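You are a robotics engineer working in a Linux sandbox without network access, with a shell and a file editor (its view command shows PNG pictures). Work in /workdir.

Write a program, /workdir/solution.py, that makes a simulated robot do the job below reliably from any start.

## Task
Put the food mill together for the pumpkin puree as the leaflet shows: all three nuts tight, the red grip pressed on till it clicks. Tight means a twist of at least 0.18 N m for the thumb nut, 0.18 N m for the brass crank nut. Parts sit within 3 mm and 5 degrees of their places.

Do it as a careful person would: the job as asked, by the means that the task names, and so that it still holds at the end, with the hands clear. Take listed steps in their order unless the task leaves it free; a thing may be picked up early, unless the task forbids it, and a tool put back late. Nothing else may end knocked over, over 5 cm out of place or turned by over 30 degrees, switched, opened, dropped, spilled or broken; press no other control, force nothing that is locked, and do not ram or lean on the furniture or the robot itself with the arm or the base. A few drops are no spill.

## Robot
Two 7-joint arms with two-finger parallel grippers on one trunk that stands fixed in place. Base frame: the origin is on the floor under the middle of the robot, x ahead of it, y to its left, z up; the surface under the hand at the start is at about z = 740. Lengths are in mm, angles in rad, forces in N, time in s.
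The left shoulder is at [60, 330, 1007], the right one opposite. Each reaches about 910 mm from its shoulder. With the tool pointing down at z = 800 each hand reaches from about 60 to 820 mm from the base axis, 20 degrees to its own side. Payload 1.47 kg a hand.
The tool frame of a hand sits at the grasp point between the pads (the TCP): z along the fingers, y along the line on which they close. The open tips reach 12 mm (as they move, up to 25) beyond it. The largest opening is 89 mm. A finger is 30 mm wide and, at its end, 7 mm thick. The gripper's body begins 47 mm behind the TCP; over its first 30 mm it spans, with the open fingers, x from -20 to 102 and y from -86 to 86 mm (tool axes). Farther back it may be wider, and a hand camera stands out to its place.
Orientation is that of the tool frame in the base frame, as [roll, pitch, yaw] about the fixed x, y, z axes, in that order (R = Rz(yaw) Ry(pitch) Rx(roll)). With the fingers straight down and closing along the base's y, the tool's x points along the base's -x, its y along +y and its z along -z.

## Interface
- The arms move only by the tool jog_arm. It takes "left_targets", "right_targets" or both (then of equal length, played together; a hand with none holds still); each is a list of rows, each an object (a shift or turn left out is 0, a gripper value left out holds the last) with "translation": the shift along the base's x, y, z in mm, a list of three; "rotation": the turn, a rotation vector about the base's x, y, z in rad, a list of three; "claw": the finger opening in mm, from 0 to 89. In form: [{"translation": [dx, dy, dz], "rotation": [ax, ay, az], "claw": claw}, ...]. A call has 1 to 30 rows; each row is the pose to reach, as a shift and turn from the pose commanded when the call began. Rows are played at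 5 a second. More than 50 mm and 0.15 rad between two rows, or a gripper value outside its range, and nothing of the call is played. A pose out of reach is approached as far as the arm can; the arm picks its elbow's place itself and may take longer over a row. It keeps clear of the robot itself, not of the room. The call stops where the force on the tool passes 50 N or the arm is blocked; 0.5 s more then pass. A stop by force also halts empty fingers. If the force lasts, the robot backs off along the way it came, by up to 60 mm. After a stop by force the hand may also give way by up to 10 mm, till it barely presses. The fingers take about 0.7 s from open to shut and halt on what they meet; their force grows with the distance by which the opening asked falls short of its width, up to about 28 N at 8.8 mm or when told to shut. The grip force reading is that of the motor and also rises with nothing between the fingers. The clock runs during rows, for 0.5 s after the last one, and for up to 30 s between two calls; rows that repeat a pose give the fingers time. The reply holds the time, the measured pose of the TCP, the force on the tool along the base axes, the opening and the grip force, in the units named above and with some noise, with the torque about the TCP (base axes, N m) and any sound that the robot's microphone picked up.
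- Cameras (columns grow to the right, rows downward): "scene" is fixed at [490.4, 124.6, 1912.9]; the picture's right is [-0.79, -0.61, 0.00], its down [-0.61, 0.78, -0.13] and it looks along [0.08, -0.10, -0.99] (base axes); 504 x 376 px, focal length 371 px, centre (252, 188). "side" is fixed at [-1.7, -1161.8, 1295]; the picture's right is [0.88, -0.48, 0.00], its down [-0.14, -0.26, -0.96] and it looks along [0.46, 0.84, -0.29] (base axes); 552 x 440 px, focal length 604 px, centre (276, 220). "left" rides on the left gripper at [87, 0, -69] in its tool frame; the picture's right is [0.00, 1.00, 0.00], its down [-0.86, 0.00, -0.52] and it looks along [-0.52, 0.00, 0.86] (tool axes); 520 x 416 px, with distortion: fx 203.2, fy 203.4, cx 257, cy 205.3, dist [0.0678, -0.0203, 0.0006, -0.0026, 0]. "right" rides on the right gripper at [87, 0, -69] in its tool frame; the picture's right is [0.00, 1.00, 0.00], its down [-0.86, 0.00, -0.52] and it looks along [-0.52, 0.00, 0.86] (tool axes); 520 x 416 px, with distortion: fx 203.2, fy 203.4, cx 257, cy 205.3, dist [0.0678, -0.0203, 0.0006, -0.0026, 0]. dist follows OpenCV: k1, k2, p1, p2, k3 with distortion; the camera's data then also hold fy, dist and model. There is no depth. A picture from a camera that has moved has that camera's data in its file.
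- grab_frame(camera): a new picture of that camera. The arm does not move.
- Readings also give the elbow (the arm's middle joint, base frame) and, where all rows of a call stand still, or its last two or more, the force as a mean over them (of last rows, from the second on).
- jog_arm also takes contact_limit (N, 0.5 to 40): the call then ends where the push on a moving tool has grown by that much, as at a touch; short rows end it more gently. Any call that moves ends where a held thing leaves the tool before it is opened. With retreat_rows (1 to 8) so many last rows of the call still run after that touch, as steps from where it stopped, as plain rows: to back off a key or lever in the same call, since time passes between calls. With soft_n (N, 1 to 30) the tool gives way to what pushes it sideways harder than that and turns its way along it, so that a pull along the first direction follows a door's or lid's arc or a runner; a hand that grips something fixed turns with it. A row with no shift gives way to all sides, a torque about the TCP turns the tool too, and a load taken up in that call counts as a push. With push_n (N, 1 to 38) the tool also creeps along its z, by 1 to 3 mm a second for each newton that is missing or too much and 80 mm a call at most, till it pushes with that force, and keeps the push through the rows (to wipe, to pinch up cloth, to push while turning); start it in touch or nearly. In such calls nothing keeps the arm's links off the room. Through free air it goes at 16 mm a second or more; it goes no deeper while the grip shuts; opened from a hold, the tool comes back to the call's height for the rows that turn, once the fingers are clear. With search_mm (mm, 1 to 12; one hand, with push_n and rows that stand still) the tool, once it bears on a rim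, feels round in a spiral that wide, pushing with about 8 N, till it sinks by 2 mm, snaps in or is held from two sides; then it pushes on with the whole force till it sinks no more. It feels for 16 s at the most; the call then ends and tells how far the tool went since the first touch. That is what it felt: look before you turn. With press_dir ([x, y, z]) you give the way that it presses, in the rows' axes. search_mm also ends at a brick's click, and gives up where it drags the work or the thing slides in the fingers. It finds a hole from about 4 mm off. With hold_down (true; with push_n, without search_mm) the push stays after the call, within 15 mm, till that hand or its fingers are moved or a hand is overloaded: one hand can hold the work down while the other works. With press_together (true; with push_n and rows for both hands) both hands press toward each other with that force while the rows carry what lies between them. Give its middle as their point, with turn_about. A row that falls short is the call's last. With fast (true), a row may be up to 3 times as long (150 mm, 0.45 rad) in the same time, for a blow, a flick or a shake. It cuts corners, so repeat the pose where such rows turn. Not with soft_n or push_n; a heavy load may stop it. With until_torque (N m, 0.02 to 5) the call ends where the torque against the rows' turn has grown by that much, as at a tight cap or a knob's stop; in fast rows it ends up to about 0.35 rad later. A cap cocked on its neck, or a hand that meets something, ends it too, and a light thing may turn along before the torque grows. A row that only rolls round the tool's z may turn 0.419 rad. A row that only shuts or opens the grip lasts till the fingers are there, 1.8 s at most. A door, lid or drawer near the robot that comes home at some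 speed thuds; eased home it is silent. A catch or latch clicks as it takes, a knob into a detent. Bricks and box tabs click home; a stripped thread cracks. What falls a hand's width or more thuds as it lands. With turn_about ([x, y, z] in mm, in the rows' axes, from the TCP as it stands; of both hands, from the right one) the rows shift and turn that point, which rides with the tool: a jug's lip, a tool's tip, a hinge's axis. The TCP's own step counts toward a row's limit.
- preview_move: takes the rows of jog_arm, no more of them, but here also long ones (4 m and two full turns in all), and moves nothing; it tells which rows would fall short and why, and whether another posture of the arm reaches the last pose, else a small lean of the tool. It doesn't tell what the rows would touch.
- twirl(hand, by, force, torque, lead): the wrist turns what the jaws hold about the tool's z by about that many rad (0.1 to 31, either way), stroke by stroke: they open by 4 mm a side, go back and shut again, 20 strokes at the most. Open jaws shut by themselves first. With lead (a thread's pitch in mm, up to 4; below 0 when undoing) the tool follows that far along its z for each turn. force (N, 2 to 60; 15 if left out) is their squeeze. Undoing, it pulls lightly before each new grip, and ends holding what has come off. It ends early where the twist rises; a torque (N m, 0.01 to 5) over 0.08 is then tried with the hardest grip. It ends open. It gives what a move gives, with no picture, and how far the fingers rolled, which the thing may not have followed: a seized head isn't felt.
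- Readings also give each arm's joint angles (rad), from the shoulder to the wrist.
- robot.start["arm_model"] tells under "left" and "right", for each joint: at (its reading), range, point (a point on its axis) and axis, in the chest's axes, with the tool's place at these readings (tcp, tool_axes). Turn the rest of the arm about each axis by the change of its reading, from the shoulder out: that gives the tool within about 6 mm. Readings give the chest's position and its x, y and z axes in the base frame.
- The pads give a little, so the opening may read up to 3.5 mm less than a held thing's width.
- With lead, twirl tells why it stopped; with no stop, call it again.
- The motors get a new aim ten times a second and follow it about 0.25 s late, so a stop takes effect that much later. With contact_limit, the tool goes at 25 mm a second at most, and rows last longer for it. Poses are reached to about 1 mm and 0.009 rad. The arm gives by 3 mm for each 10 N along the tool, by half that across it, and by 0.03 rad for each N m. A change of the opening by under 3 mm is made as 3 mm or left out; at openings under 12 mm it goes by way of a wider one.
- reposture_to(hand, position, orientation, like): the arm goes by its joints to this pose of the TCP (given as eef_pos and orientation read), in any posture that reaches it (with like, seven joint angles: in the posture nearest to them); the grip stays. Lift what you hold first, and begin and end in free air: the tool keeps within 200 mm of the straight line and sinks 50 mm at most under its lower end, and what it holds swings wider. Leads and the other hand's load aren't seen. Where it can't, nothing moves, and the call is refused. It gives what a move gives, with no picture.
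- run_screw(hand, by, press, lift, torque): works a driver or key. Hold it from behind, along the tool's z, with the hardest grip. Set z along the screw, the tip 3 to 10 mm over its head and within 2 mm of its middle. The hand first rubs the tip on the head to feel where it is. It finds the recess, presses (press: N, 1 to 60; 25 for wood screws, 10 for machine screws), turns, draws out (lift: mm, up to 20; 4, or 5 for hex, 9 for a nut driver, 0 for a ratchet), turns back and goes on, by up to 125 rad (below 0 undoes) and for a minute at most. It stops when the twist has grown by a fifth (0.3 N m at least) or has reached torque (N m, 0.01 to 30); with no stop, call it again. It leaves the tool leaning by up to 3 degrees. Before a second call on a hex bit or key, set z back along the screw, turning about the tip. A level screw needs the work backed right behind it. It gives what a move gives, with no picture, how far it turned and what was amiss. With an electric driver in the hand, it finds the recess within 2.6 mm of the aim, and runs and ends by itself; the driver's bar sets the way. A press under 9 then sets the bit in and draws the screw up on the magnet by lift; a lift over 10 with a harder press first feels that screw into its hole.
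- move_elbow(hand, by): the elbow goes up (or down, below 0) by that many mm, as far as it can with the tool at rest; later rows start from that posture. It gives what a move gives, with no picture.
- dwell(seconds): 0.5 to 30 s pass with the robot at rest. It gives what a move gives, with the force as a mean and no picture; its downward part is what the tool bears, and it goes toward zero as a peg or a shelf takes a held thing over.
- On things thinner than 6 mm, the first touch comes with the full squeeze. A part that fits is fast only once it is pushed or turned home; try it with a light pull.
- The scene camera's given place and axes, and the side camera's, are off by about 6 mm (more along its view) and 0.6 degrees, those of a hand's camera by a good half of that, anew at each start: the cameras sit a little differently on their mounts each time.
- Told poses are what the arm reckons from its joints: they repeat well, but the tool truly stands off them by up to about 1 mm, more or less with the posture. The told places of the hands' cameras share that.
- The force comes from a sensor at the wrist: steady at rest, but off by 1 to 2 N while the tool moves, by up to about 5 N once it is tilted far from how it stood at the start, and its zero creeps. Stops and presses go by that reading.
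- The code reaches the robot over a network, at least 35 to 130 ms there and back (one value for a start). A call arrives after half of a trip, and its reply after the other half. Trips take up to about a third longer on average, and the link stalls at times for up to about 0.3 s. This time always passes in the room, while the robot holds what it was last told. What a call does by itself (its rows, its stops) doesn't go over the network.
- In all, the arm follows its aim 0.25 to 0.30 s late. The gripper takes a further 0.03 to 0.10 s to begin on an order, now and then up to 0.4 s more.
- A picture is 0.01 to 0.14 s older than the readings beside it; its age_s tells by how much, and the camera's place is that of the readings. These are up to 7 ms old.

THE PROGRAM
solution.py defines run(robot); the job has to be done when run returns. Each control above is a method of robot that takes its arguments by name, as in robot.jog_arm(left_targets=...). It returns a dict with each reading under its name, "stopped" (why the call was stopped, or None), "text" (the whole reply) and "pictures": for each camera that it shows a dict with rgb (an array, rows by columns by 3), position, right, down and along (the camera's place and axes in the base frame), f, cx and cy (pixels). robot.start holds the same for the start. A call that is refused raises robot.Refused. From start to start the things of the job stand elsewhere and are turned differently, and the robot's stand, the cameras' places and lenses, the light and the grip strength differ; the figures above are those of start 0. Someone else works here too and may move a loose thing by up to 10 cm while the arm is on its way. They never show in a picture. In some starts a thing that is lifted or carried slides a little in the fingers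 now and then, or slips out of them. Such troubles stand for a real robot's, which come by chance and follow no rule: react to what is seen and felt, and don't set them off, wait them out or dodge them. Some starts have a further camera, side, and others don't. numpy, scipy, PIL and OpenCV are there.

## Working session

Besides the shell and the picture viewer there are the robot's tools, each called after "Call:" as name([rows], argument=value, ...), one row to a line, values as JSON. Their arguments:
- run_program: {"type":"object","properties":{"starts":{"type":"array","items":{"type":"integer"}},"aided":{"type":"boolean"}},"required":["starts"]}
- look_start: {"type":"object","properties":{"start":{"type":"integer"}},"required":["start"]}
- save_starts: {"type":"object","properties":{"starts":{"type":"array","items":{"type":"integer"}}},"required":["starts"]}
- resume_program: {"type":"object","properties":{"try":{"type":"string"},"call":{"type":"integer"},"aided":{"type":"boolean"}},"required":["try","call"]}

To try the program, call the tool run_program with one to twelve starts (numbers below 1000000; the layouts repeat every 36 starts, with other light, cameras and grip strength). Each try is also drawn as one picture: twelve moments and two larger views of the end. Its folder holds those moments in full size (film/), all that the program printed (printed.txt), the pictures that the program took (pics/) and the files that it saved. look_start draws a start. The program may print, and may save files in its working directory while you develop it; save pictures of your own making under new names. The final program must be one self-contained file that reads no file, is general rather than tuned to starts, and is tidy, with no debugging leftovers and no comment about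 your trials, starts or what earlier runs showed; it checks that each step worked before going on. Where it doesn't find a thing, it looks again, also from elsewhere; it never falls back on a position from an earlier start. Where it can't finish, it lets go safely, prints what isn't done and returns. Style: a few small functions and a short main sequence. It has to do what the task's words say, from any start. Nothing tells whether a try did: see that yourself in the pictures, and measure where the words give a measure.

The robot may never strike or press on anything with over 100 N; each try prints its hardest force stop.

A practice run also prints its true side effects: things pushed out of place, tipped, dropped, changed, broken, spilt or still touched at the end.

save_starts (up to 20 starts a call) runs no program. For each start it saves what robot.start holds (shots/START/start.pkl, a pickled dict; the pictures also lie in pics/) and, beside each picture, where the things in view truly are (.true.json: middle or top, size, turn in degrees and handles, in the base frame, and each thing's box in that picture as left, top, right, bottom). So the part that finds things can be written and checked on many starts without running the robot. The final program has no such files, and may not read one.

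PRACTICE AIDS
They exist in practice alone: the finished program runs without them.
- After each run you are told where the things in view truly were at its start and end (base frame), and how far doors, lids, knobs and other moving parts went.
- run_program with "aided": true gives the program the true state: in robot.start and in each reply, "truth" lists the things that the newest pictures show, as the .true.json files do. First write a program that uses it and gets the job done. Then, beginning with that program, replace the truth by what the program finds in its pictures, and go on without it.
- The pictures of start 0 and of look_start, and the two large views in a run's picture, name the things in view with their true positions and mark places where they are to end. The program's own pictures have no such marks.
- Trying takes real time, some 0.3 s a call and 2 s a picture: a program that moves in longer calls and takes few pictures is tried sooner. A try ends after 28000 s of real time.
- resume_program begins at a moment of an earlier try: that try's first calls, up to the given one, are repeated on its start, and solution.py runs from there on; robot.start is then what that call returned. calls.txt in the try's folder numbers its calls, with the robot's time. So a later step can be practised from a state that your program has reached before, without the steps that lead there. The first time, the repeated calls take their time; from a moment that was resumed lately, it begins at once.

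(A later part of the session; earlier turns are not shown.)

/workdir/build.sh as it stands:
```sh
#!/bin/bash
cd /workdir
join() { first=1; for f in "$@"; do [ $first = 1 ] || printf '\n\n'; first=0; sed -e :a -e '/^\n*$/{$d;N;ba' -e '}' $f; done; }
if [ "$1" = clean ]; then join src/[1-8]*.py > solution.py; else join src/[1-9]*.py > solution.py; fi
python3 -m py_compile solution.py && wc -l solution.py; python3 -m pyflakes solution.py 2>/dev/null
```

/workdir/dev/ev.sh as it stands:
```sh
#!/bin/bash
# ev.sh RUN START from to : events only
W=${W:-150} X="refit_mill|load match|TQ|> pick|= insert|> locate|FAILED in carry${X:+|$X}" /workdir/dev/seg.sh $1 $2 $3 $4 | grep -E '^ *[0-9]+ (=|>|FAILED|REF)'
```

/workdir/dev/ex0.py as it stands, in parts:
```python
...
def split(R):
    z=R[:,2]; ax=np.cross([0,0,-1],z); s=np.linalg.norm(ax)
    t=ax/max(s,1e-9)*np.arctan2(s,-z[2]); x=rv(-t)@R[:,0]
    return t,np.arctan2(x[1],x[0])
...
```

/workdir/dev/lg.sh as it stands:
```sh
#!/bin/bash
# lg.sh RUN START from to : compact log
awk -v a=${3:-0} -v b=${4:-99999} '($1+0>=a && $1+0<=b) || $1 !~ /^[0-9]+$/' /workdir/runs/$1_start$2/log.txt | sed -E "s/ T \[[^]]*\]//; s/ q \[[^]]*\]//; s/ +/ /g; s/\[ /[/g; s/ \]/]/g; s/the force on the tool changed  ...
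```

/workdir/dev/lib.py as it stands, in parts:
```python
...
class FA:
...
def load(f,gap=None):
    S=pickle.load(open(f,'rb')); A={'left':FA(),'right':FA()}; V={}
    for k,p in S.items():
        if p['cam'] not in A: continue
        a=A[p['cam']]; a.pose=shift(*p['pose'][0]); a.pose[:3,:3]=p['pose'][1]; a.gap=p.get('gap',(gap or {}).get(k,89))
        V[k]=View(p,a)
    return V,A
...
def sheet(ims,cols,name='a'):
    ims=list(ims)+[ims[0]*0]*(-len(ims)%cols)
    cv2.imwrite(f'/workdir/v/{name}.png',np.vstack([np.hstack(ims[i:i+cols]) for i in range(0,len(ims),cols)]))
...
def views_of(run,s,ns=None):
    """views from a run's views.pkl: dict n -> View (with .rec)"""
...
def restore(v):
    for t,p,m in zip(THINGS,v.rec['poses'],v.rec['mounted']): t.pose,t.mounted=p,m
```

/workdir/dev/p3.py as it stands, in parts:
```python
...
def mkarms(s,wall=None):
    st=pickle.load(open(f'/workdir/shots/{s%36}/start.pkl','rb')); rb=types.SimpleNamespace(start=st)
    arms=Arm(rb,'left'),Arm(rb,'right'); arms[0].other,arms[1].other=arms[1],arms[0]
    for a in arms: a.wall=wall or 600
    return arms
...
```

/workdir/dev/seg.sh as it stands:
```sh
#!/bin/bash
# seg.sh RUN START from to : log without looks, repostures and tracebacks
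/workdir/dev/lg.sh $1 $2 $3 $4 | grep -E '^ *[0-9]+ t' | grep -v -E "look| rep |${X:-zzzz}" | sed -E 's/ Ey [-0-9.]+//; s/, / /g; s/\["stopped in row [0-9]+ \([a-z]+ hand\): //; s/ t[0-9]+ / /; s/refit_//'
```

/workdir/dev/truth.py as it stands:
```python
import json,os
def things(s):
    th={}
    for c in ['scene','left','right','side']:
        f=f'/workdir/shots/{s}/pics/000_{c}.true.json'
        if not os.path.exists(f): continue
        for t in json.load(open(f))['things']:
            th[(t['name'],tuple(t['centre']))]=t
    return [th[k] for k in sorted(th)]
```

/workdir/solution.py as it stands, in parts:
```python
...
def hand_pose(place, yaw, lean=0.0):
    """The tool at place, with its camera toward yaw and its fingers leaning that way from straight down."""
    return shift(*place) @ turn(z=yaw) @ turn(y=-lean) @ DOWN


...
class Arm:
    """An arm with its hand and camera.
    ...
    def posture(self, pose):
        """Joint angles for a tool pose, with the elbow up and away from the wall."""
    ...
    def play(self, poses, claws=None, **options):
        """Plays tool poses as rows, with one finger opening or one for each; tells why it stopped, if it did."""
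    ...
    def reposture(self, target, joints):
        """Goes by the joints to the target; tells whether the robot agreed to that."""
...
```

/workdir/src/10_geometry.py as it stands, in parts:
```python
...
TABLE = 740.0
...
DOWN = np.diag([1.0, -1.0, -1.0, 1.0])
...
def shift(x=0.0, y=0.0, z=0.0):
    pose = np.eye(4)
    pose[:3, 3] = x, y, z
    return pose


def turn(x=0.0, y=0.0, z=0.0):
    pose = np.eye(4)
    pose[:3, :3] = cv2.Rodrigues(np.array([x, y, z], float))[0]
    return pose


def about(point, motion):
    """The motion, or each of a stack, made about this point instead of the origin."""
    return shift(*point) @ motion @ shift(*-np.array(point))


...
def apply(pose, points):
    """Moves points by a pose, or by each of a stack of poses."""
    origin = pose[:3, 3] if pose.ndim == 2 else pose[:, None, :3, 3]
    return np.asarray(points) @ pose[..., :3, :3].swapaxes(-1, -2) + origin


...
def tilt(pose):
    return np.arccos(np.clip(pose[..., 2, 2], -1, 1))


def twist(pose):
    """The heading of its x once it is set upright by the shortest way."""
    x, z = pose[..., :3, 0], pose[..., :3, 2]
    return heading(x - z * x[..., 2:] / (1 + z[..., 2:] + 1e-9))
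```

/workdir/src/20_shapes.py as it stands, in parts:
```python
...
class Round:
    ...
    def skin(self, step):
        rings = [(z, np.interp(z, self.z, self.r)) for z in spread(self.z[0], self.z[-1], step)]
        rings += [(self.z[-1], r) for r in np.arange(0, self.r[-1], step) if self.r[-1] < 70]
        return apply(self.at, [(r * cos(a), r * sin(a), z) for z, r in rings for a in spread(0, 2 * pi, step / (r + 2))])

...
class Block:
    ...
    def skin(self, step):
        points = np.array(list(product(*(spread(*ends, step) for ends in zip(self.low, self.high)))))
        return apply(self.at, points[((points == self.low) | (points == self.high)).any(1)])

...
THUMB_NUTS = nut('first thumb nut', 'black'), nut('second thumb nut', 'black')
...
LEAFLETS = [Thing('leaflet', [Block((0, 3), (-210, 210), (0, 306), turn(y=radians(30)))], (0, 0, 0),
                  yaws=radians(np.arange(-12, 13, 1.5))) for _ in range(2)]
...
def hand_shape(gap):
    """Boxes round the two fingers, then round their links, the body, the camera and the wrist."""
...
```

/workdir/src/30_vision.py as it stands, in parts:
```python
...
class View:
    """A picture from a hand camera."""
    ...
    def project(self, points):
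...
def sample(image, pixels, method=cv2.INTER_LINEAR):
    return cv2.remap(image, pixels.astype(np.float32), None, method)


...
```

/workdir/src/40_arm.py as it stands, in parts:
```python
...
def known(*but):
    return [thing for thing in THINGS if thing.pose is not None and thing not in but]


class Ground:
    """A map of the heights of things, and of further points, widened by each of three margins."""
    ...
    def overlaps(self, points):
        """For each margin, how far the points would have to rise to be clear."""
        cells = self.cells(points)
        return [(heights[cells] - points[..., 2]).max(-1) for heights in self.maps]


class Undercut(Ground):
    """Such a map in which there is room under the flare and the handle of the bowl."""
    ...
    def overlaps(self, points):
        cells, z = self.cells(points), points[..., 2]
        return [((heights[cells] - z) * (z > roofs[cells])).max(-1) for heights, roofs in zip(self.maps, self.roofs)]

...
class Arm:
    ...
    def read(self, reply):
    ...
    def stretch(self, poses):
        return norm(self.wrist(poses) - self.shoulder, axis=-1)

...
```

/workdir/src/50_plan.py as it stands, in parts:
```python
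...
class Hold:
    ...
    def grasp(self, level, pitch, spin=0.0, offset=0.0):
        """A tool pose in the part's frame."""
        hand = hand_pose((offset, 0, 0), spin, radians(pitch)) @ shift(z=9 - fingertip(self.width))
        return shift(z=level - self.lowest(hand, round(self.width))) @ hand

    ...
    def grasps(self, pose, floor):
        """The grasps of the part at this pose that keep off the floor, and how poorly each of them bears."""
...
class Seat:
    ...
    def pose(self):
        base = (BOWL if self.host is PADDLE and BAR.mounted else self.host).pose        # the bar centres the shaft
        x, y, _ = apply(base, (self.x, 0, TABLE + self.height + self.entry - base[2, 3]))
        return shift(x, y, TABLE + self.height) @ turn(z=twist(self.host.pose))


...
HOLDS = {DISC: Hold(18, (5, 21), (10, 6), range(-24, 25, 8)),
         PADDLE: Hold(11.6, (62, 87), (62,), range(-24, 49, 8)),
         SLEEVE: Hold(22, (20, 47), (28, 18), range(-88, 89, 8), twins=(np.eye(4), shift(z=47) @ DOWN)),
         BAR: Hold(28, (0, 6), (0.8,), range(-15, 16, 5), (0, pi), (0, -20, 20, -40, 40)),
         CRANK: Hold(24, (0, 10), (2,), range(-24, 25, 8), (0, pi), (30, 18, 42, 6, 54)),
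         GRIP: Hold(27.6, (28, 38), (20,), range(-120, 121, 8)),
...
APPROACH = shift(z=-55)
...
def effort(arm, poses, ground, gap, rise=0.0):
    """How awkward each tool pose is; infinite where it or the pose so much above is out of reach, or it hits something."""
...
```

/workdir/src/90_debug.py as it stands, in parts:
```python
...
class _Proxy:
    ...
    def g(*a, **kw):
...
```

```bash
cd /workdir; for d in runs/02[3-9]_* runs/030_*; do if grep -q "> pick red" $d/log.txt; then echo -n "$d: "; awk '/> assemble red/{f=1} f' $d/log.txt | grep -E "= (settle|pick|refit_load|lower|plan_carry)|> pass_rim" | sed -E 's/ +/ /g; s/^ ?[0-9]+ t[0-9]+ w[0-9]+ //; s/= settle.* t([0-9.]+) ERR.* t([0-9]+)\)/S\1(\2)/; s/= pick.* t([0-9.]+) ERR.*/P\1/; s/= refit_load.*moved \[ ?([^]]*)\] \[ ?[^ ]+ ([^ ]+) .* t([0-9]+)\)/L[\1]r\2(\3)/; s/= plan_carry.* lean ([0-9>]+).*/\1/; s/> pass_rim above/rim/; s/= lower (T|F)[a-z]* above/\1/' | head -9 | tr '\n' ' '; echo; fi; done | cut -c6-220
```

```text
024_start43: 2>80 P81.5 L[0.1 -0.1 -4. ]r-1.3(2) L[0. 0. -0.3]r-0.1(1) T -2.5 
024_start45: 12>72 P82.9 L[-2. -0.9 -1.9]r-0.7(1) L[0.5 -0. -0.4]r0.1(1) T -2.9 
024_start63: 9>72 P82.3 L[-0.1 0.5 -0.9]r-0.7(1) L[0.1 -0.5 -0.7]r-0.4(1) T -2.4 0>0 
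024_start70: 10>72 P81.8 L[-1.2 -0.2 -4.1]r-1.5(2) L[-0.1 -0.8 -0.1]r0.2(0) T -1.5 
025_start37: 18>72 P82.5 L[0.6 0.6 -1.7]r-0.3(1) L[-0.1 -0.6 -0.4]r-0.1(0) T -1.8 
025_start43: 20>88 P88.7 L[0.1 -1.7 -0.3]r6.3(6) L[0. 0.4 -0.5]r-0.1(1) T -3.7 
025_start44: 10>72 P82.0 L[-0.2 0.4 -3.3]r-1.(2) L[-0. 0. -0.1]r0.1(0) T -1.0 
025_start45: 16>72 P82.6 L[0.4 -0.5 -3.2]r-1.2(1) L[-0.1 -0.4 0.2]r0.4(0) rim 12.7 T -1.0 1>0 
025_start46: 8>80 P83.1 L[-0.1 0.8 -2.6]r0.4(0) L[0.1 -0.5 -0.2]r-0.1(1) T -2.7 
025_start52: 21>72 P83.7 L[-0.5 0.9 -2.6]r0.3(0) L[-0.1 -0.1 -0.7]r-0.5(1) rim 10.8 T -3.7 1>0 
027_start39: S82.0(83) 42>40 P81.7 L[-0.2 -0.2 1.9]r3.5(2) L[-0.1 -0.2 0.2]r0.2(2) rim 7.1 rim 5.5 T 0.9 S82.0(83) 
027_start40: S82.0(82) 16>80 17>16 P85.1 L[0.9 -0.5 -0.1]r0.1(79) S82.0(83) 42>40 P82.4 L[5.2 0.4 1.7]r4.4(1) 
027_start41: S82.0(84) 16>72 P82.9 L[0.8 1.4 -3.4]r-0.3(1) L[0.9 -0.2 -0.1]r0.(1) T -1.3 1>0 
027_start60: S82.0(83) 19>64 P83.0 L[-0.2 -1.6 -1.7]r0.5(0) L[0.5 -0.6 -0.1]r-0.1(1) T -0.8 1>0 
027_start65: S82.0(83) 12>88 P81.1 L[1. -0.8 -0.7]r-0.9(3) L[0.5 0. -0.3]r-0.3(2) rim 10.6 T -1.4 
029_start51: S82.0(83) 20>64 P82.8 L[-0.6 -0.3 -1.3]r-1.6(1) L[2.6 0.3 -2.1]r-0.(0) rim 15.0 T 1.2 L[0.1 -0.2 -0.3]r-0.3(1) 1>0 
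029_start54: S82.0(83) 21>64 P82.7 L[0.3 1.2 -3.1]r-0.7(1) L[0.4 0.1 -0.3]r-0.3(0) rim 13.4 T -0.1 L[1.1 1.1 3.4]r5.3(1) 0>0 
029_start56: S82.0(83) 11>80 30>30 18>72 11>15 18>72 11>15 18>72 11>15 
029_start57: S82.0(83) 34>48 P88.4 L[4.1 -0.2 0.3]r-0.9(5) L[0.3 0.4 0.1]r-0.2(4) rim 6.8 T -4.4 L[-0.7 -0.1 0.2]r-0.2(4) 
029_start61: S82.0(83) 20>72 P82.7 L[1. 0.4 -3.2]r-0.(1) L[0.3 -0.3 -0.1]r0.1(1) T -1.7 L[0.2 0.3 -0.5]r-0.5(0) 
029_start66: S82.0(84) 19>88 P81.1 L[-1.7 0.1 -0.5]r-0.5(2) L[0.3 0. -0.5]r-0.5(1) T -3.3 L[-0.1 -0.6 0.1]r0.3(1) 
030_start42: S91.3(84) 28>64 P90.5 L[5.8 1.4 -3.1]r0.9(6) L[0.1 0.5 0.1]r-0.3(7) rim 10.2 rim 8.7 rim 7.4 T -5.8 
030_start49: S82.0(83) 12>88 P82.6 L[1.3 0.1 0.7]r5.9(5) L[-0.1 -0.3 -0.5]r-0.2(2) T -2.8 L[0.5 0.3 -0.1]r0.1(0) 1>0 
030_start50: S82.0(84) 4>80 P81.4 L[-1.7 0.1 -1.1]r-1.1(2) L[0.4 -0.2 -0.5]r-0.3(1) T -2.7 L[0. 0.2 -0.5]r-0.3(1) 7>8 
030_start53: S82.0(84) 15>72 P79.4 L[0.5 -0.8 4.1]r-7.2(5) L[-1.1 -0.4 0.4]r-0.1(11) rim 11.8 T -3.4 L[1.4 -0.6 -0.2]r0.2(11) 
030_start58: S82.0(83) 21>64 P83.1 L[1.4 1.7 -0.1]r0.6(1) L[-0.5 0.2 -0.4]r-0.2(0) rim 11.0 T -2.0 L[0.5 -0.1 -0.4]r-0.2(1) 0>0 
030_start68: S82.0(83) 10>80 32>30 15>80 30>33 18>72 10>2 18>72 = plan_carry none grep: runs/023_start38/log.txt: No such file or directory
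```

```bash
cd /workdir; for s in 50 68 47 62; do echo == $s; grep FAILED runs/030_start$s/log.txt | uniq -w 4 | sed -E 's/ +/ /g' | cut -c1-100; done; b=$(grep 'FAILED in carry the first thumb nut is not seen' runs/030_start68/log.txt | awk '{print $1}'); W=165 dev/seg.sh 030 68 $((b-32)) $((b+45)) | grep -v -E "= mill|load match" | cut -c1-165
```

```text
== 50
 183 t321 w712 FAILED in carry the right hand fell short (out of reach)
== 68
 181 t325 w685 FAILED in carry the first thumb nut is not seen on its seat
 206 t362 w755 FAILED in carry the first thumb nut lies where no hand can take it
== 47
 439 t693 w1453 FAILED in insert the crank slipped out of the fingers
 546 t876 w1804 FAILED in insert the left hand fell short (out of reach)
 613 t978 w1950 FAILED in insert the left hand fell short (out of reach)
 673 t1066 w2068 FAILED in insert the crank slipped out of the fingers
 746 t1169 w2214 FAILED in carry the crank lies where no hand can take it
== 62
 54 t109 w265 FAILED in insert the sieve disc slipped out of the fingers
 269 t432 w962 FAILED in carry the second thumb nut lies where no hand can take it
 286 t462 w1008 FAILED in carry the second thumb nut lies where no hand can take it
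 303 t495 w1052 FAILED in carry the second thumb nut lies where no hand can take it
 320 t524 w1096 FAILED in carry the second thumb nut lies where no hand can take it
 149 = load from [40.2 -0.4 26.9] moved [0.3 0.3 0.1] [0. -0.1 -0.] cross bar [615.3 -61.9 893.9] y89.6 t0.4 ERR [0.3 -1.9 -1.1] (y-90 t0)
 150 . l 2 [615.6 -21.2 917.5] [179.8 -0.5 -89.5] F [0.0 0.2 -1.5] g 28.2 
 151 . l 14 {cl: 4} [615.5 -21.4 879.7] [-179.9 -0.4 -89.8] F [-0.3 -0.2 -0.1] g 28.2 TOUCH
 151 = lower True above -0.5
 152 . l 4 [615.5 -21.4 880.8] [-179.9 -0.4 -89.7] F [-0.3 0.0 -0.2] g 46.4 
 152 = insert 
 153 . l 5 [615.3 -21.5 925.2] [-179.9 -0.4 -89.7] F [-0.3 0.1 -0.4] g 46.4 
 154 = part True m0.52/89 cross bar [615.9 -62.7 856.3] y-90.0 t0.1 ERR [0.9 -2.7 -0.7] (y-90 t0)
 154 = sits True cross bar
 154 = assemble DONE cross bar
 154 > assemble first thumb nut
 154 > locate first thumb nut
 155 . l 2 [615.8 -20.9 948.4] [-179.9 -0.4 -89.7] F [-0.3 0.1 -0.3] g 46.4 
 158 . r 2 [750.2 -404.7 932.5] [179.8 -27.3 -0.2] F [-0.1 0.1 -0.2] g 89.0 
 161 = find 0.72 first thumb nut [825.5 -324.9 744.6] y-9.4 t1.0 ERR [0.5 0.1 -2.4] (y-90 t0)
 161 = settle first thumb nut [825.4 -324.9 747.5] y-9.3 t0.0 ERR [0.4 0.1 0.5] (y-90 t0)
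 161 = plan_carry 1.05 right lean 16>16 yaw 21>15 goal [615.7 -167.7 866.8]
 161 > pick first thumb nut
 163 . r 2 [806.7 -331.2 820.9] [179.9 -16.2 20.7] F [-0.2 -0.1 -0.1] g 42.9 
 165 . r 17 {cl: 4} [821.5 -326.1 769.1] [-179.9 -15.8 20.6] F [-0.1 0.1 0.0] g 42.9 
 166 . r 2 [821.5 -326.1 769.2] [-179.9 -15.8 20.6] F [-0.2 0.1 0.1] g 24.0 
 166 = pick m0.66 gap 24.0 first thumb nut [825.3 -324.6 747.5] y-9.3 t0.0 ERR [0.3 0.4 0.5] (y-90 t0)
 166 > insert 
 167 . r 4 [822.2 -325.9 864.9] [-179.9 -15.8 20.6] F [-0.1 0.3 -0.1] g 24.0 
 170 . r 2 [611.5 -168.3 926.4] [180. -15.9 15.] F [0.1 0.1 -0.2] g 24.0 
 171 = load from [-4. -0.1 29.2] moved [-1.5 0.1 9.] [-0.8 6.8 -0.1] first thumb nut [615.7 -167.1 895.6] y-15.1 t6.9 ERR [-0.3 0.9 -1.4] (y-98 t3)
 172 . r 2 [616. -171.5 915.6] [-178.7 -9.1 15.3] F [0.2 0.0 -0.2] g 24.0 
 173 . r 9 {cl: 4} [616. -171.3 909.3] [-179.2 -9. 15.3] F [0.4 0.1 0.2] g 24.0 TOUCH
 174 . r 1 [616.1 -171.9 918.9] [-179.2 -9. 15.3] F [0.1 0.1 -0.3] g 24.0 
 174 = gauge first thumb nut [616.5 -171.2 888.8] y-14.7 t0.1 ERR [0.5 -3.2 -8.2] (y-98 t3)
 175 = load from [-5.3 0. 37.2] moved [-2.1 0.1 3.5] [-0.5 -0.5 -0.] first thumb nut [615.1 -171.6 885.] y-14.7 t0.7 ERR [-1.9 0.4 -5.] (y-97 t5)
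 176 . r 2 [617.9 -166. 919.3] [-178.7 -9.2 15.7] F [-0.3 0.1 -0.3] g 24.0 
 177 . r 11 {cl: 4} [618.1 -166.1 908.7] [-178.7 -9.2 15.7] F [0.1 0.2 0.4] g 24.0 TOUCH
 177 = lower True above 0.5
 178 = load from [-7.4 0.1 40.7] moved [-0.4 -0.1 -0.1] [-0. -0. -0.] first thumb nut [616.7 -165.6 874.8] y-14.2 t0.3 ERR [-1.3 0.4 -4.2] (y-97 t5)
 179 . r 4 [617.9 -166.1 908.7] [-178.9 -9.6 15.8] F [-0.1 0.0 0.0] g 42.2 ['heard: thud']
 179 = insert 
 180 . r 5 [617.2 -165.5 954.2] [-178.9 -9.7 15.8] F [-0.1 0.1 -0.3] g 42.2 
 181 = part False m0.09/60 first thumb nut [615. -166.7 874.3] y-89.9 t0.0 ERR [-138. 2.3 122.3] (y-107 t55)
 181 = sits False first thumb nut
 181 FAILED in carry the first thumb nut is not seen on its seat
 182 . l 4 [310. 329.8 1060.1] [180. 0. 0.] F [0.0 0.2 -0.3] g 64.3 
 183 . r 4 [617.2 -165.6 954.] [-178.9 -9.6 15.8] F [-0.2 0.1 -0.2] g 60.5 
 184 . r 2 [617.6 -165.5 977.6] [-178.7 -9.4 15.7] F [0.0 0.3 -0.4] g 60.5 
 187 . r 2 [544.3 -141. 931.2] [-179.9 -25.9 0.1] F [-0.2 0.1 -0.1] g 89.0 
 190 = part False m0.12/113 first thumb nut [616. -166.1 874.3] y-89.6 t0.0 ERR [-137. 2.9 122.3] (y-107 t55)
 190 = sits False first thumb nut
 190 > locate first thumb nut
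 194 = find 0.30 first thumb nut [749.9 -167.6 746.1] y-0.9 t46.2 ERR [-3.1 1.4 -5.9] (y-107 t55)
 196 . r 2 [634.7 -191.3 899.1] [179.9 -25.8 0.4] F [-0.3 0.0 0.0] g 89.0 
 198 . r 2 [634.6 -191. 926.6] [180. -25.8 0.4] F [-0.1 -0.2 -0.4] g 89.0 
 200 . r 2 [728.6 -154.9 877.5] [180. -25.8 0.3] F [0.1 0.1 -0.4] g 89.0 
 201 = find 0.66 first thumb nut [753.7 -168.8 749.1] y-7.4 t54.2 ERR [0.7 0.2 -2.9] (y-107 t55)
 201 = settle first thumb nut [753.7 -168.8 751.7] y-7.4 t54.2 ERR [0.7 0.2 -0.3] (y-107 t55)
 201 = plan_carry none
 202 . r 2 [728.7 -155.1 915.2] [180. -25.9 0.3] F [-0.1 -0.1 -0.3] g 89.0 
 206 = plan_carry none
 206 = plan_carry 0.95 right lean 0>0 yaw 150>15 goal [616. -166.1 866.8]
 206 = plan_carry none
 206 = plan_carry 4.92 right lean 18>80 yaw 179>-90 goal [616. -166.1 866.8]
 206 = plan_carry none
 206 = plan_carry 2.63 left lean 18>80 yaw 44>-15 goal [616. -166.1 866.8]
 206 = plan_carry none
 206 = plan_carry 2.69 left lean 18>80 yaw 89>-15 goal [616. -166.1 866.8]
 206 = plan_carry none
 206 = plan_carry 2.89 right lean 18>80 yaw 134>90 goal [616. -166.1 866.8]
 206 = plan_carry none
 206 = plan_carry 2.87 left lean 18>72 yaw 180>-30 goal [616. -166.1 866.8]
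 206 = plan_carry none
 206 = plan_carry 2.84 left lean 18>72 yaw -135>-30 goal [616. -166.1 866.8]
 206 = plan_carry none
 206 = plan_carry 3.11 left lean 18>80 yaw -89>-15 goal [616. -166.1 866.8]
 206 = plan_carry none
 206 = plan_carry 4.73 right lean 15>88 yaw 135>-90 goal [616. -166.1 866.8]
 206 FAILED in carry the first thumb nut lies where no hand can take it
 207 . l 4 [310. 329.9 1060.1] [180. 0. 0.] F [0.3 0.0 -0.2] g 82.6 
 208 . r 4 [399.7 80.3 931.5] [-179.9 -25.6 0.] F [-0.1 -0.1 -0.1] g 89.0 
 209 . r 2 [400.1 80. 956.9] [-179.9 -25.6 0.] F [-0.2 -0.1 -0.3] g 89.0 
 212 . r 2 [544.8 -141.1 930.7] [-179.5 -25.8 -0.2] F [-0.3 -0.1 0.1] g 89.0 
 215 > locate first thumb nut
 216 . r 2 [545. 19.6 945.] [-179.9 -25.7 0.] F [0.0 -0.1 -0.3] g 89.0 
 218 . r 2 [682.5 -88.4 931.3] [179.9 -25.9 0.] F [0.1 -0.2 0.0] g 89.0 
 221 = find 0.64 first thumb nut [753.7 -169.2 749.4] y-2.7 t59.2 ERR [0.7 -0.2 -2.6] (y-107 t55)
 223 . r 3 [686.9 -218.6 858.5] [-179.9 -25.7 0.] F [-0.2 0.0 -0.3] g 89.0 
 225 . r 3 [687.2 -218.7 909.8] [-179.9 -25.8 -0.1] F [0.0 0.0 -0.4] g 89.0 
```

```bash
cd /workdir; export OMP_NUM_THREADS=1; cat dev/p3.py | head -30; W=165 dev/ev.sh 030 62 40 42 | cut -c1-130 | grep -E "leaflet|wall|thumb";  W=165 dev/ev.sh 030 62 258 270 | cut -c1-130 | head; grep look runs/030_start62/log.txt | awk '$1>255 && $1<270{printf "%s ",$1}'; python dev/v2.py 030:62:262:896,-331,747:400 030:62:264:896,-331,747:400 2>&1 | tail -1
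```

```text
exec(open('/workdir/dev/lib.py').read())
def mkarms(s,wall=None):
    st=pickle.load(open(f'/workdir/shots/{s%36}/start.pkl','rb')); rb=types.SimpleNamespace(start=st)
    arms=Arm(rb,'left'),Arm(rb,'right'); arms[0].other,arms[1].other=arms[1],arms[0]
    for a in arms: a.wall=wall or 600
    return arms
if __name__=='__main__':
    V=views_of('024',40,[434,436,439]); restore(V[439]); arms=mkarms(40,596)
    part=CRANK; views=[V[434],V[436]]
    sweep=Sweep(views,(part.place[:2]-90,part.place[:2]+90),known())
    hold=HOLDS[part]; ground=Ground(known(part)); floor=max(apply(part.pose,part.points)[:,2].min(),TABLE)
    G,C=map(np.array,zip(*hold.grasps(part.pose,floor))); H=part.pose@G; goal=SEATS[part].pose
    cl=sweep.clutter(apply(H,hand_points(hold.opening)[0]),floor); a=arms[0]
    e1=effort(a,H,ground,hold.opening,40); e2=effort(a,H@APPROACH,ground,hold.opening,40); e3=effort(a,goal@G,ground,hold.opening,46)
    for i in range(len(G)): print(G[i][:3,3].round(0),'%.2f cl %.2f e %.2f %.2f %.2f'%(C[i],cl[i],e1[i],e2[i],e3[i]), np.degrees(twist(G[i]@DOWN)).round())
 41 = find_wall 592
 41 = find 0.80 leaflet [930.1 -610. 874.5] y0.0 t0.0 ERR [12.1 -524. 1.5] (y-91 t0)
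 41 = find 0.71 leaflet [918.4 -85.6 874.5] y-0.8 t0.0 ERR [0.4 0.4 1.5] (y-91 t0)
 41 = find 0.70 first thumb nut [535. -49.4 748.5] y0.5 t5.1 ERR [0. 0.6 1.5] (y177 t0)
 41 = find 0.73 second thumb nut [897.3 -329.9 743.7] y-4.0 t7.5 ERR [1.3 1.1 -3.3] (y28 t0)
 259 = part True m0.63/59 first thumb nut [659.9 -120.8 865.2] y-93.2 t0.1 ERR [-0.1 0.2 -1.8] (y134 t0)
 259 = screw True first thumb nut
 259 = assemble DONE first thumb nut
 259 > assemble second thumb nut
 265 = find 0.76 second thumb nut [896.9 -330.1 745.7] y3.6 t6.6 ERR [0.9 0.9 -1.3] (y28 t0)
 265 = settle second thumb nut [897.3 -330.3 747.5] y3.6 t0.0 ERR [1.3 0.7 0.5] (y28 t0)
 265 = plan_carry none
 269 = plan_carry none
 269 = plan_carry 0.84 left lean 8>8 yaw -33>-18 goal [671.2 90.8 866.8]
 269 = plan_carry none
259 263 265 267 269 KeyError: 262
```

```bash
cd /workdir; export OMP_NUM_THREADS=1; python dev/v2.py 030:62:263:896,-331,747:400 030:62:265:896,-331,747:400; cat > dev/p5.py <<'E'
exec(open('/workdir/dev/p3.py').read().split("if __name__")[0])
run,s,n,name=sys.argv[1:5]; n=int(n)
V=views_of(run,s,[n]); restore(V[n]); arms=mkarms(int(s),596)
part=eval(name)
if len(sys.argv)>5: part.pose=eval(sys.argv[5])
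hold=HOLDS[part]; ground=Ground(known(part)); floor=max(apply(part.pose,part.points)[:,2].min(),TABLE)
G,C=map(np.array,zip(*hold.grasps(part.pose,floor))); H=part.pose@G
print([ (l.pose[:3,3]) for l in LEAFLETS if l.pose is not None])
empty=Ground([])
for a in arms:
    e0=effort(a,H,empty,hold.opening,40); e1=effort(a,H,Undercut(known(part)),hold.opening,40); e2=effort(a,H@APPROACH,ground,hold.opening,40)
    print(a.side,len(H),np.isfinite(e0).sum(),np.isfinite(e1).sum(),np.isfinite(e2).sum())
    for i in np.argsort(np.where(np.isfinite(e1),e1-10,e0))[:12]:
        if np.isfinite(e0[i]): print('  lean %.0f yaw %.0f C %.2f e %.2f %.2f %.2f stretch %.0f %.0f'%(np.degrees(tilt(H[i]@DOWN)),np.degrees(twist(H[i]@DOWN)),C[i],e0[i],e1[i],e2[i],a.stretch(H[i]),a.stretch(shift(z=40)@H[i])))
E
python dev/p5.py 030 62 267 'THUMB_NUTS[1]'
```

```text
[array([ 834.15, -609.98,  741.5 ]), array([822.41, -84.32, 741.5 ])]
left 1104 0 0 0
right 1104 40 0 22
  lean 32 yaw 4 C 0.44 e 0.79 inf inf stretch 637 634
  lean 32 yaw 4 C 0.11 e 0.83 inf inf stretch 637 634
  lean 32 yaw -11 C 0.44 e 0.84 inf inf stretch 639 637
  lean 32 yaw -11 C 0.11 e 0.88 inf inf stretch 640 637
  lean 40 yaw 4 C 0.44 e 0.90 inf 1.98 stretch 618 613
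  lean 40 yaw -11 C 0.44 e 0.90 inf inf stretch 620 615
  lean 40 yaw 19 C 0.44 e 0.92 inf 1.01 stretch 625 620
  lean 40 yaw 4 C 0.11 e 0.94 inf 1.98 stretch 618 613
  lean 40 yaw -26 C 0.44 e 0.94 inf inf stretch 632 628
  lean 40 yaw -11 C 0.11 e 0.95 inf inf stretch 620 616
  lean 40 yaw 19 C 0.11 e 0.96 inf 1.01 stretch 625 620
  lean 32 yaw 19 C 0.44 e 0.97 inf 0.86 stretch 644 641
```

View /workdir/v/a.png

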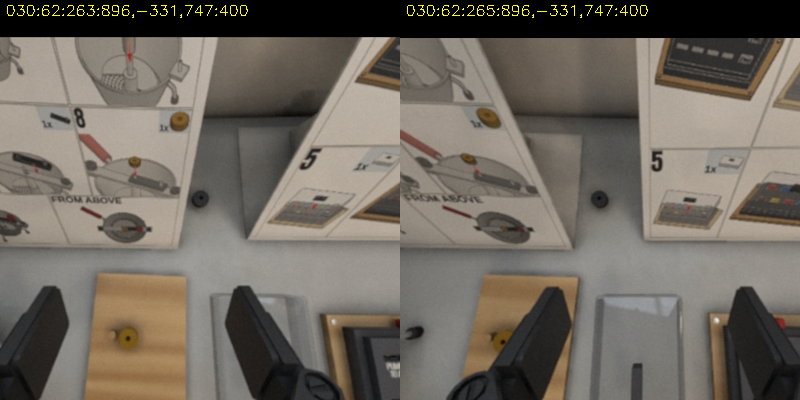

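```bash
cd /workdir; export OMP_NUM_THREADS=1; cat > dev/p6.py <<'E'
exec(open('/workdir/dev/p3.py').read().split("if __name__")[0])
V=views_of('030',62,[267]); restore(V[267]); arms=mkarms(62,596); a=arms[1]
part=THUMB_NUTS[1]; hold=HOLDS[part]; ground=Ground(known(part))
for gap in 43,35:
  print(gap)
  for pitch in range(24,65,8):
    row=[]
    for yaw in range(-20,61,10):
        h=shift(*part.pose[:3,3])@hold.grasp(2.5,pitch,radians(yaw))
        P=[apply(h,b.skin(4)) for b in hand_shape(gap)]
        ov=[ground.overlaps(p)[0] for p in P]
        low=np.vstack(P[2:])[:,2].min()-TABLE
        row.append('%3.0f/%d s%3.0f l%2.0f'%(max(max(ov),-99),np.argmax(ov),a.stretch(h),low))
    print(pitch,' | '.join(row))
E
python dev/p6.py
```

```text
43
24 134/2 s668 l27 | 119/2 s664 l27 | 112/2 s662 l27 | 138/0 s664 l27 | 135/0 s668 l27 | 130/7 s676 l27 | 134/7 s686 l27 | 127/7 s699 l27 | 113/7 s715 l27
32 130/2 s645 l25 | 113/2 s639 l25 | 103/2 s637 l25 | 134/0 s639 l25 | 131/0 s645 l25 | 121/0 s654 l25 | 110/0 s667 l25 | 102/5 s684 l25 | 116/5 s704 l25
40 124/0 s626 l23 | 111/0 s620 l23 |  98/2 s618 l23 | 131/0 s620 l23 | 124/0 s626 l23 | 114/0 s636 l23 | 100/0 s652 l23 | 106/5 s671 l23 | 124/5 s695 l23
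48 123/0 s612 l20 | 107/0 s607 l20 |  91/2 s605 l20 | 128/0 s607 l20 | 118/0 s612 l20 | 111/0 s623 l20 |  97/0 s640 l20 | 106/5 s662 l20 | 127/5 s689 l20
56 128/0 s604 l17 | 108/0 s600 l17 |  88/2 s600 l17 | 122/0 s600 l17 | 116/0 s604 l17 | 105/0 s615 l17 |  95/0 s632 l17 | 110/5 s657 l17 | 133/5 s687 l17
64 124/0 s601 l14 | 105/0 s600 l14 |  88/2 s602 l14 | 120/0 s600 l14 | 110/0 s601 l14 | 100/0 s610 l14 |  92/5 s628 l14 | 116/5 s654 l14 | 140/5 s687 l14
35
24 119/2 s668 l26 | 119/2 s664 l26 | 112/2 s662 l26 | 102/2 s664 l26 | 130/7 s668 l26 | 130/7 s676 l26 | 134/7 s686 l26 | 127/7 s699 l26 | 113/7 s715 l26
32 116/2 s645 l24 | 114/2 s639 l24 | 107/2 s637 l24 |  97/2 s639 l24 |  93/7 s645 l24 |  93/7 s654 l24 |  90/7 s667 l24 |  96/5 s684 l24 | 106/5 s704 l24
40 113/2 s626 l22 | 108/2 s620 l22 |  99/2 s618 l22 |  85/2 s620 l22 |  75/2 s626 l22 |  61/5 s636 l22 |  80/5 s652 l22 | 100/5 s671 l22 | 115/5 s695 l22
48 111/2 s612 l20 | 102/2 s607 l20 |  95/2 s605 l20 |  81/2 s607 l20 |  38/5 s612 l20 |  60/5 s623 l20 |  81/5 s640 l20 | 101/5 s662 l20 | 123/5 s689 l20
56 109/2 s604 l17 |  99/2 s600 l17 |  88/2 s600 l17 |  74/2 s600 l17 |  41/5 s604 l17 |  61/5 s615 l17 |  83/5 s632 l17 | 106/5 s657 l17 | 127/5 s687 l17
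64 109/2 s601 l14 |  99/2 s600 l14 |  89/2 s602 l14 |  72/2 s600 l14 |  44/5 s601 l14 |  68/5 s610 l14 |  86/5 s628 l14 | 109/5 s654 l14 | 133/5 s687 l14
```

```bash
cd /workdir; export OMP_NUM_THREADS=1; cat > dev/p6.py <<'E'
exec(open('/workdir/dev/p3.py').read().split("if __name__")[0])
V=views_of('030',62,[267]); restore(V[267]); arms=mkarms(62,596); a=arms[1]
part=THUMB_NUTS[1]; hold=HOLDS[part]; ground=Ground(known(part))
for gap,roll in (43,.2),(35,.12),(35,.2),(35,.3):
  print(gap,roll)
  for pitch in range(32,65,8):
    row=[]
    for yaw in range(-10,41,10):
        h=shift(*part.pose[:3,3])@about((0,0,9),turn(*roll*np.array([cos(radians(yaw)),sin(radians(yaw))])))@hold.grasp(2.5,pitch,radians(yaw))
        P=[apply(h,b.skin(4)) for b in hand_shape(gap)]
        ov=[ground.overlaps(p)[0] for p in P]
        low=np.vstack(P[:2])[:,2].min()-TABLE
        row.append('%3.0f/%d s%3.0f l%2.0f e%.1f'%(max(max(ov),-99),np.argmax(ov),a.stretch(h),low,effort(a,h[None],ground,gap,40)[0]))
    print(pitch,' | '.join(row))
E
python dev/p6.py; ls runs/030_start62/film | head -20
```

```text
43 0.2
32  92/2 s633 l-2 einf |  85/2 s638 l-2 einf |  64/5 s648 l-2 einf |  82/5 s661 l-2 einf | 112/0 s678 l-2 einf | 116/5 s698 l-2 einf
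40  93/2 s615 l-2 einf |  81/2 s619 l-2 einf |  56/5 s627 l-2 einf |  76/5 s639 l-2 einf |  97/5 s657 l-2 einf | 114/5 s679 l-2 einf
48  90/2 s603 l-2 einf |  76/2 s606 l-2 einf |  44/5 s612 l-2 einf |  65/5 s623 l-2 einf |  89/5 s640 l-2 einf | 113/5 s663 l-2 einf
56  89/2 s599 l-3 einf |  77/2 s600 l-3 einf |  37/5 s603 l-3 einf |  60/5 s612 l-3 einf |  84/5 s628 l-3 einf | 106/5 s652 l-3 einf
64  91/2 s602 l-3 einf |  78/2 s601 l-3 einf |  37/5 s600 l-3 einf |  60/5 s606 l-3 einf |  82/5 s620 l-3 einf | 108/5 s643 l-3 einf
35 0.12
32  94/2 s635 l-0 einf |  71/2 s637 l-0 einf |  41/4 s644 l-0 einf |  60/5 s654 l-0 einf |  80/5 s668 l-0 einf |  96/5 s685 l-0 einf
40  91/2 s616 l-0 einf |  74/2 s618 l-0 einf |  36/5 s624 l-0 einf |  58/5 s634 l-0 einf |  78/5 s648 l-0 einf |  95/5 s668 l-0 einf
48  90/2 s604 l-0 einf |  77/2 s605 l-0 einf |  34/5 s609 l-0 einf |  56/5 s618 l-0 einf |  76/5 s633 l-0 einf |  93/5 s654 l-0 einf
56  93/2 s599 l-0 einf |  79/2 s600 l-0 einf |  28/5 s602 l-0 einf |  52/5 s609 l-0 einf |  73/5 s622 l-0 einf |  94/5 s644 l-0 einf
64  95/2 s601 l-0 einf |  81/2 s602 l-0 einf |  28/5 s600 l-0 einf |  51/5 s603 l-0 einf |  73/5 s616 l-0 einf |  99/5 s637 l-0 einf
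35 0.2
32  80/2 s633 l-2 einf |  48/4 s638 l-2 einf |  62/5 s648 l-2 einf |  82/5 s661 l-2 einf |  91/5 s678 l-2 einf | 106/5 s698 l-2 einf
40  83/2 s615 l-2 einf |  38/4 s619 l-2 einf |  56/5 s627 l-2 einf |  76/5 s639 l-2 einf |  93/5 s657 l-2 einf | 105/5 s679 l-2 einf
48  85/2 s603 l-2 einf |  27/4 s606 l-2 einf |  44/5 s612 l-2 einf |  64/5 s623 l-2 einf |  89/5 s640 l-2 einf | 105/5 s663 l-2 einf
56  89/2 s599 l-2 einf |  19/4 s600 l-2 einf |  37/5 s603 l-2 einf |  59/5 s612 l-2 einf |  80/5 s628 l-2 einf | 102/5 s652 l-2 einf
64  93/2 s602 l-2 einf |  79/2 s601 l-2 einf |  36/5 s600 l-2 einf |  57/5 s606 l-2 einf |  79/5 s620 l-2 einf | 104/5 s643 l-2 einf
35 0.3
32  52/4 s631 l-4 einf |  48/5 s640 l-4 einf |  71/5 s653 l-4 einf |  93/5 s670 l-4 einf | 113/5 s690 l-4 einf | 121/5 s714 l-4 einf
40  74/2 s613 l-4 einf |  38/5 s620 l-4 einf |  62/5 s631 l-4 einf |  83/5 s647 l-4 einf | 107/5 s668 l-4 einf | 121/5 s693 l-4 einf
48  77/2 s603 l-4 einf |  29/5 s606 l-4 einf |  54/5 s615 l-4 einf |  75/5 s629 l-4 einf |  99/5 s650 l-4 einf | 120/5 s676 l-4 einf
56  80/2 s599 l-4 einf |  23/5 s600 l-4 einf |  47/5 s605 l-4 einf |  64/5 s617 l-4 einf |  88/5 s636 l-4 einf | 112/5 s662 l-4 einf
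64  89/2 s603 l-5 einf |  20/5 s601 l-5 einf |  43/5 s601 l-5 einf |  63/5 s609 l-5 einf |  86/5 s626 l-5 einf | 110/5 s652 l-5 einf
00_0s.png
01_27s.png
02_49s.png
03_97s.png
04_125s.png
05_160s.png
06_189s.png
07_235s.png
08_294s.png
09_365s.png
10_429s.png
11_525s.png
```

```bash
cd /workdir; cat src/[1-8]*.py > solution.py; cat >> solution.py <<'E'

def run(robot):
    import pickle
    arms = left, right = Arm(robot, 'left'), Arm(robot, 'right')
    left.other, right.other = right, left
    out = []
    def go(arm, pose, claw=None):
        arm.reposture(pose, arm.posture(pose))
        arm.play([arm.pose] * 5, claw)
    go(right, hand_pose((450, -250, 1000), 0))
    go(left, hand_pose((450, 200, 1050), -pi / 2, 0.5))
    go(right, hand_pose((450, -100, 930), -pi / 2))
    go(left, hand_pose((450, 130, 1000), -pi / 2, 1.5))
    for gap in 89, 43, 33, 20, 0:
        right.play([right.pose] * 6, gap)
        p = robot.grab_frame(camera='left')['pictures']['left']
        out.append((dict(p), left.pose, right.pose, right.gap))
    pickle.dump(out, open('g.pkl', 'wb'))
E
```

```text
(no output)
```

Call:
run_program(starts=[0], aided=true)

```text
start 0: the program ran to its end; ended at 29 s after 18 calls; force stops 0; side effects: none; picture: runs/031_start0/film.png
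truly, at the start (base frame, mm): food mill bowl middle [627.0, -34.0, 806.0], turned -90.0 degrees; sieve disc middle [525.0, 180.0, 750.0], turned -105.0 degrees; mill paddle middle [367.0, -205.0, 794.0], turned -109.0 degrees; bearing sleeve middle [433.0, -41.0, 763.0], turned 40.0 degrees; cross bar middle [705.0, 360.0, 758.0], turned 3.0 degrees; mill crank middle [639.0, 169.0, 752.0], turned 95.0 degrees; thumb nut middle [716.0, -316.0, 755.0], turned -76.0 degrees; thumb nut middle [423.0, -93.0, 747.0], turned -55.0 degrees; brass crank nut middle [588.0, -327.0, 755.0], turned -39.0 degrees; crank grip middle [747.0, 209.0, 753.0], turned -154.0 degrees
truly, at the end (base frame, mm): food mill bowl middle [627.0, -34.0, 806.0], turned -90.0 degrees; sieve disc middle [525.0, 180.0, 750.0], turned -105.0 degrees; mill paddle middle [367.0, -205.0, 794.0], turned -109.0 degrees; bearing sleeve middle [433.0, -41.0, 763.0], turned 40.0 degrees; cross bar middle [705.0, 360.0, 758.0], turned 3.0 degrees; mill crank middle [639.0, 169.0, 752.0], turned 95.0 degrees; thumb nut middle [716.0, -316.0, 755.0], turned -76.0 degrees; thumb nut middle [423.0, -93.0, 747.0], turned -55.0 degrees; brass crank nut middle [588.0, -327.0, 755.0], turned -39.0 degrees; crank grip middle [747.0, 209.0, 753.0], turned -154.0 degrees; mill parts board middle [598.0, -275.0, 750.0], turned -92.0 degrees; clear panel cover middle [605.0, -445.0, 768.0], turned 0.0 degrees; ribbed rest middle [706.0, 335.0, 747.0], turned -87.0 degrees; leaflet middle [867.0, -41.0, 873.0], turned -93.0 degrees
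```

```bash
cd /workdir; ./build.sh; export OMP_NUM_THREADS=1; cat > dev/g1.py <<'E'
exec(open('/workdir/dev/lib.py').read())
D=pickle.load(open('/workdir/runs/031_start0/g.pkl','rb')); ims=[]
for p,lp,rp,gap in D[:4]:
    a=FA(); a.pose=lp; v=View(p,a)
    # rectify onto the right tool's y-z plane at x=-12 (side facing the camera)
    y,z=np.meshgrid(np.arange(-100,100,.4),np.arange(-130,40,.4))
    P=apply(rp,np.dstack([0*y-10,y,z]).reshape(-1,3)).reshape(*y.shape,3)
    im=sample(np.clip(p['rgb'][...,::-1].astype(float)**.6*9.5,0,255).astype(np.uint8),v.project(P),cv2.INTER_CUBIC)
    for b in hand_shape(gap)[:7]:
        cv2.rectangle(im,(int((b.low[1]+100)/.4),int((b.low[2]+130)/.4)),(int((b.high[1]+100)/.4),int((b.high[2]+130)/.4)),(0,255,0),1)
    cv2.putText(im,str(gap),(5,15),0,.5,(0,255,255)); ims.append(im)
print(apply(inv(rp),v.eye))
sheet(ims,2)
E
python dev/g1.py
```

```text
1885 solution.py
[-293.3   -0.1 -160.5]
```

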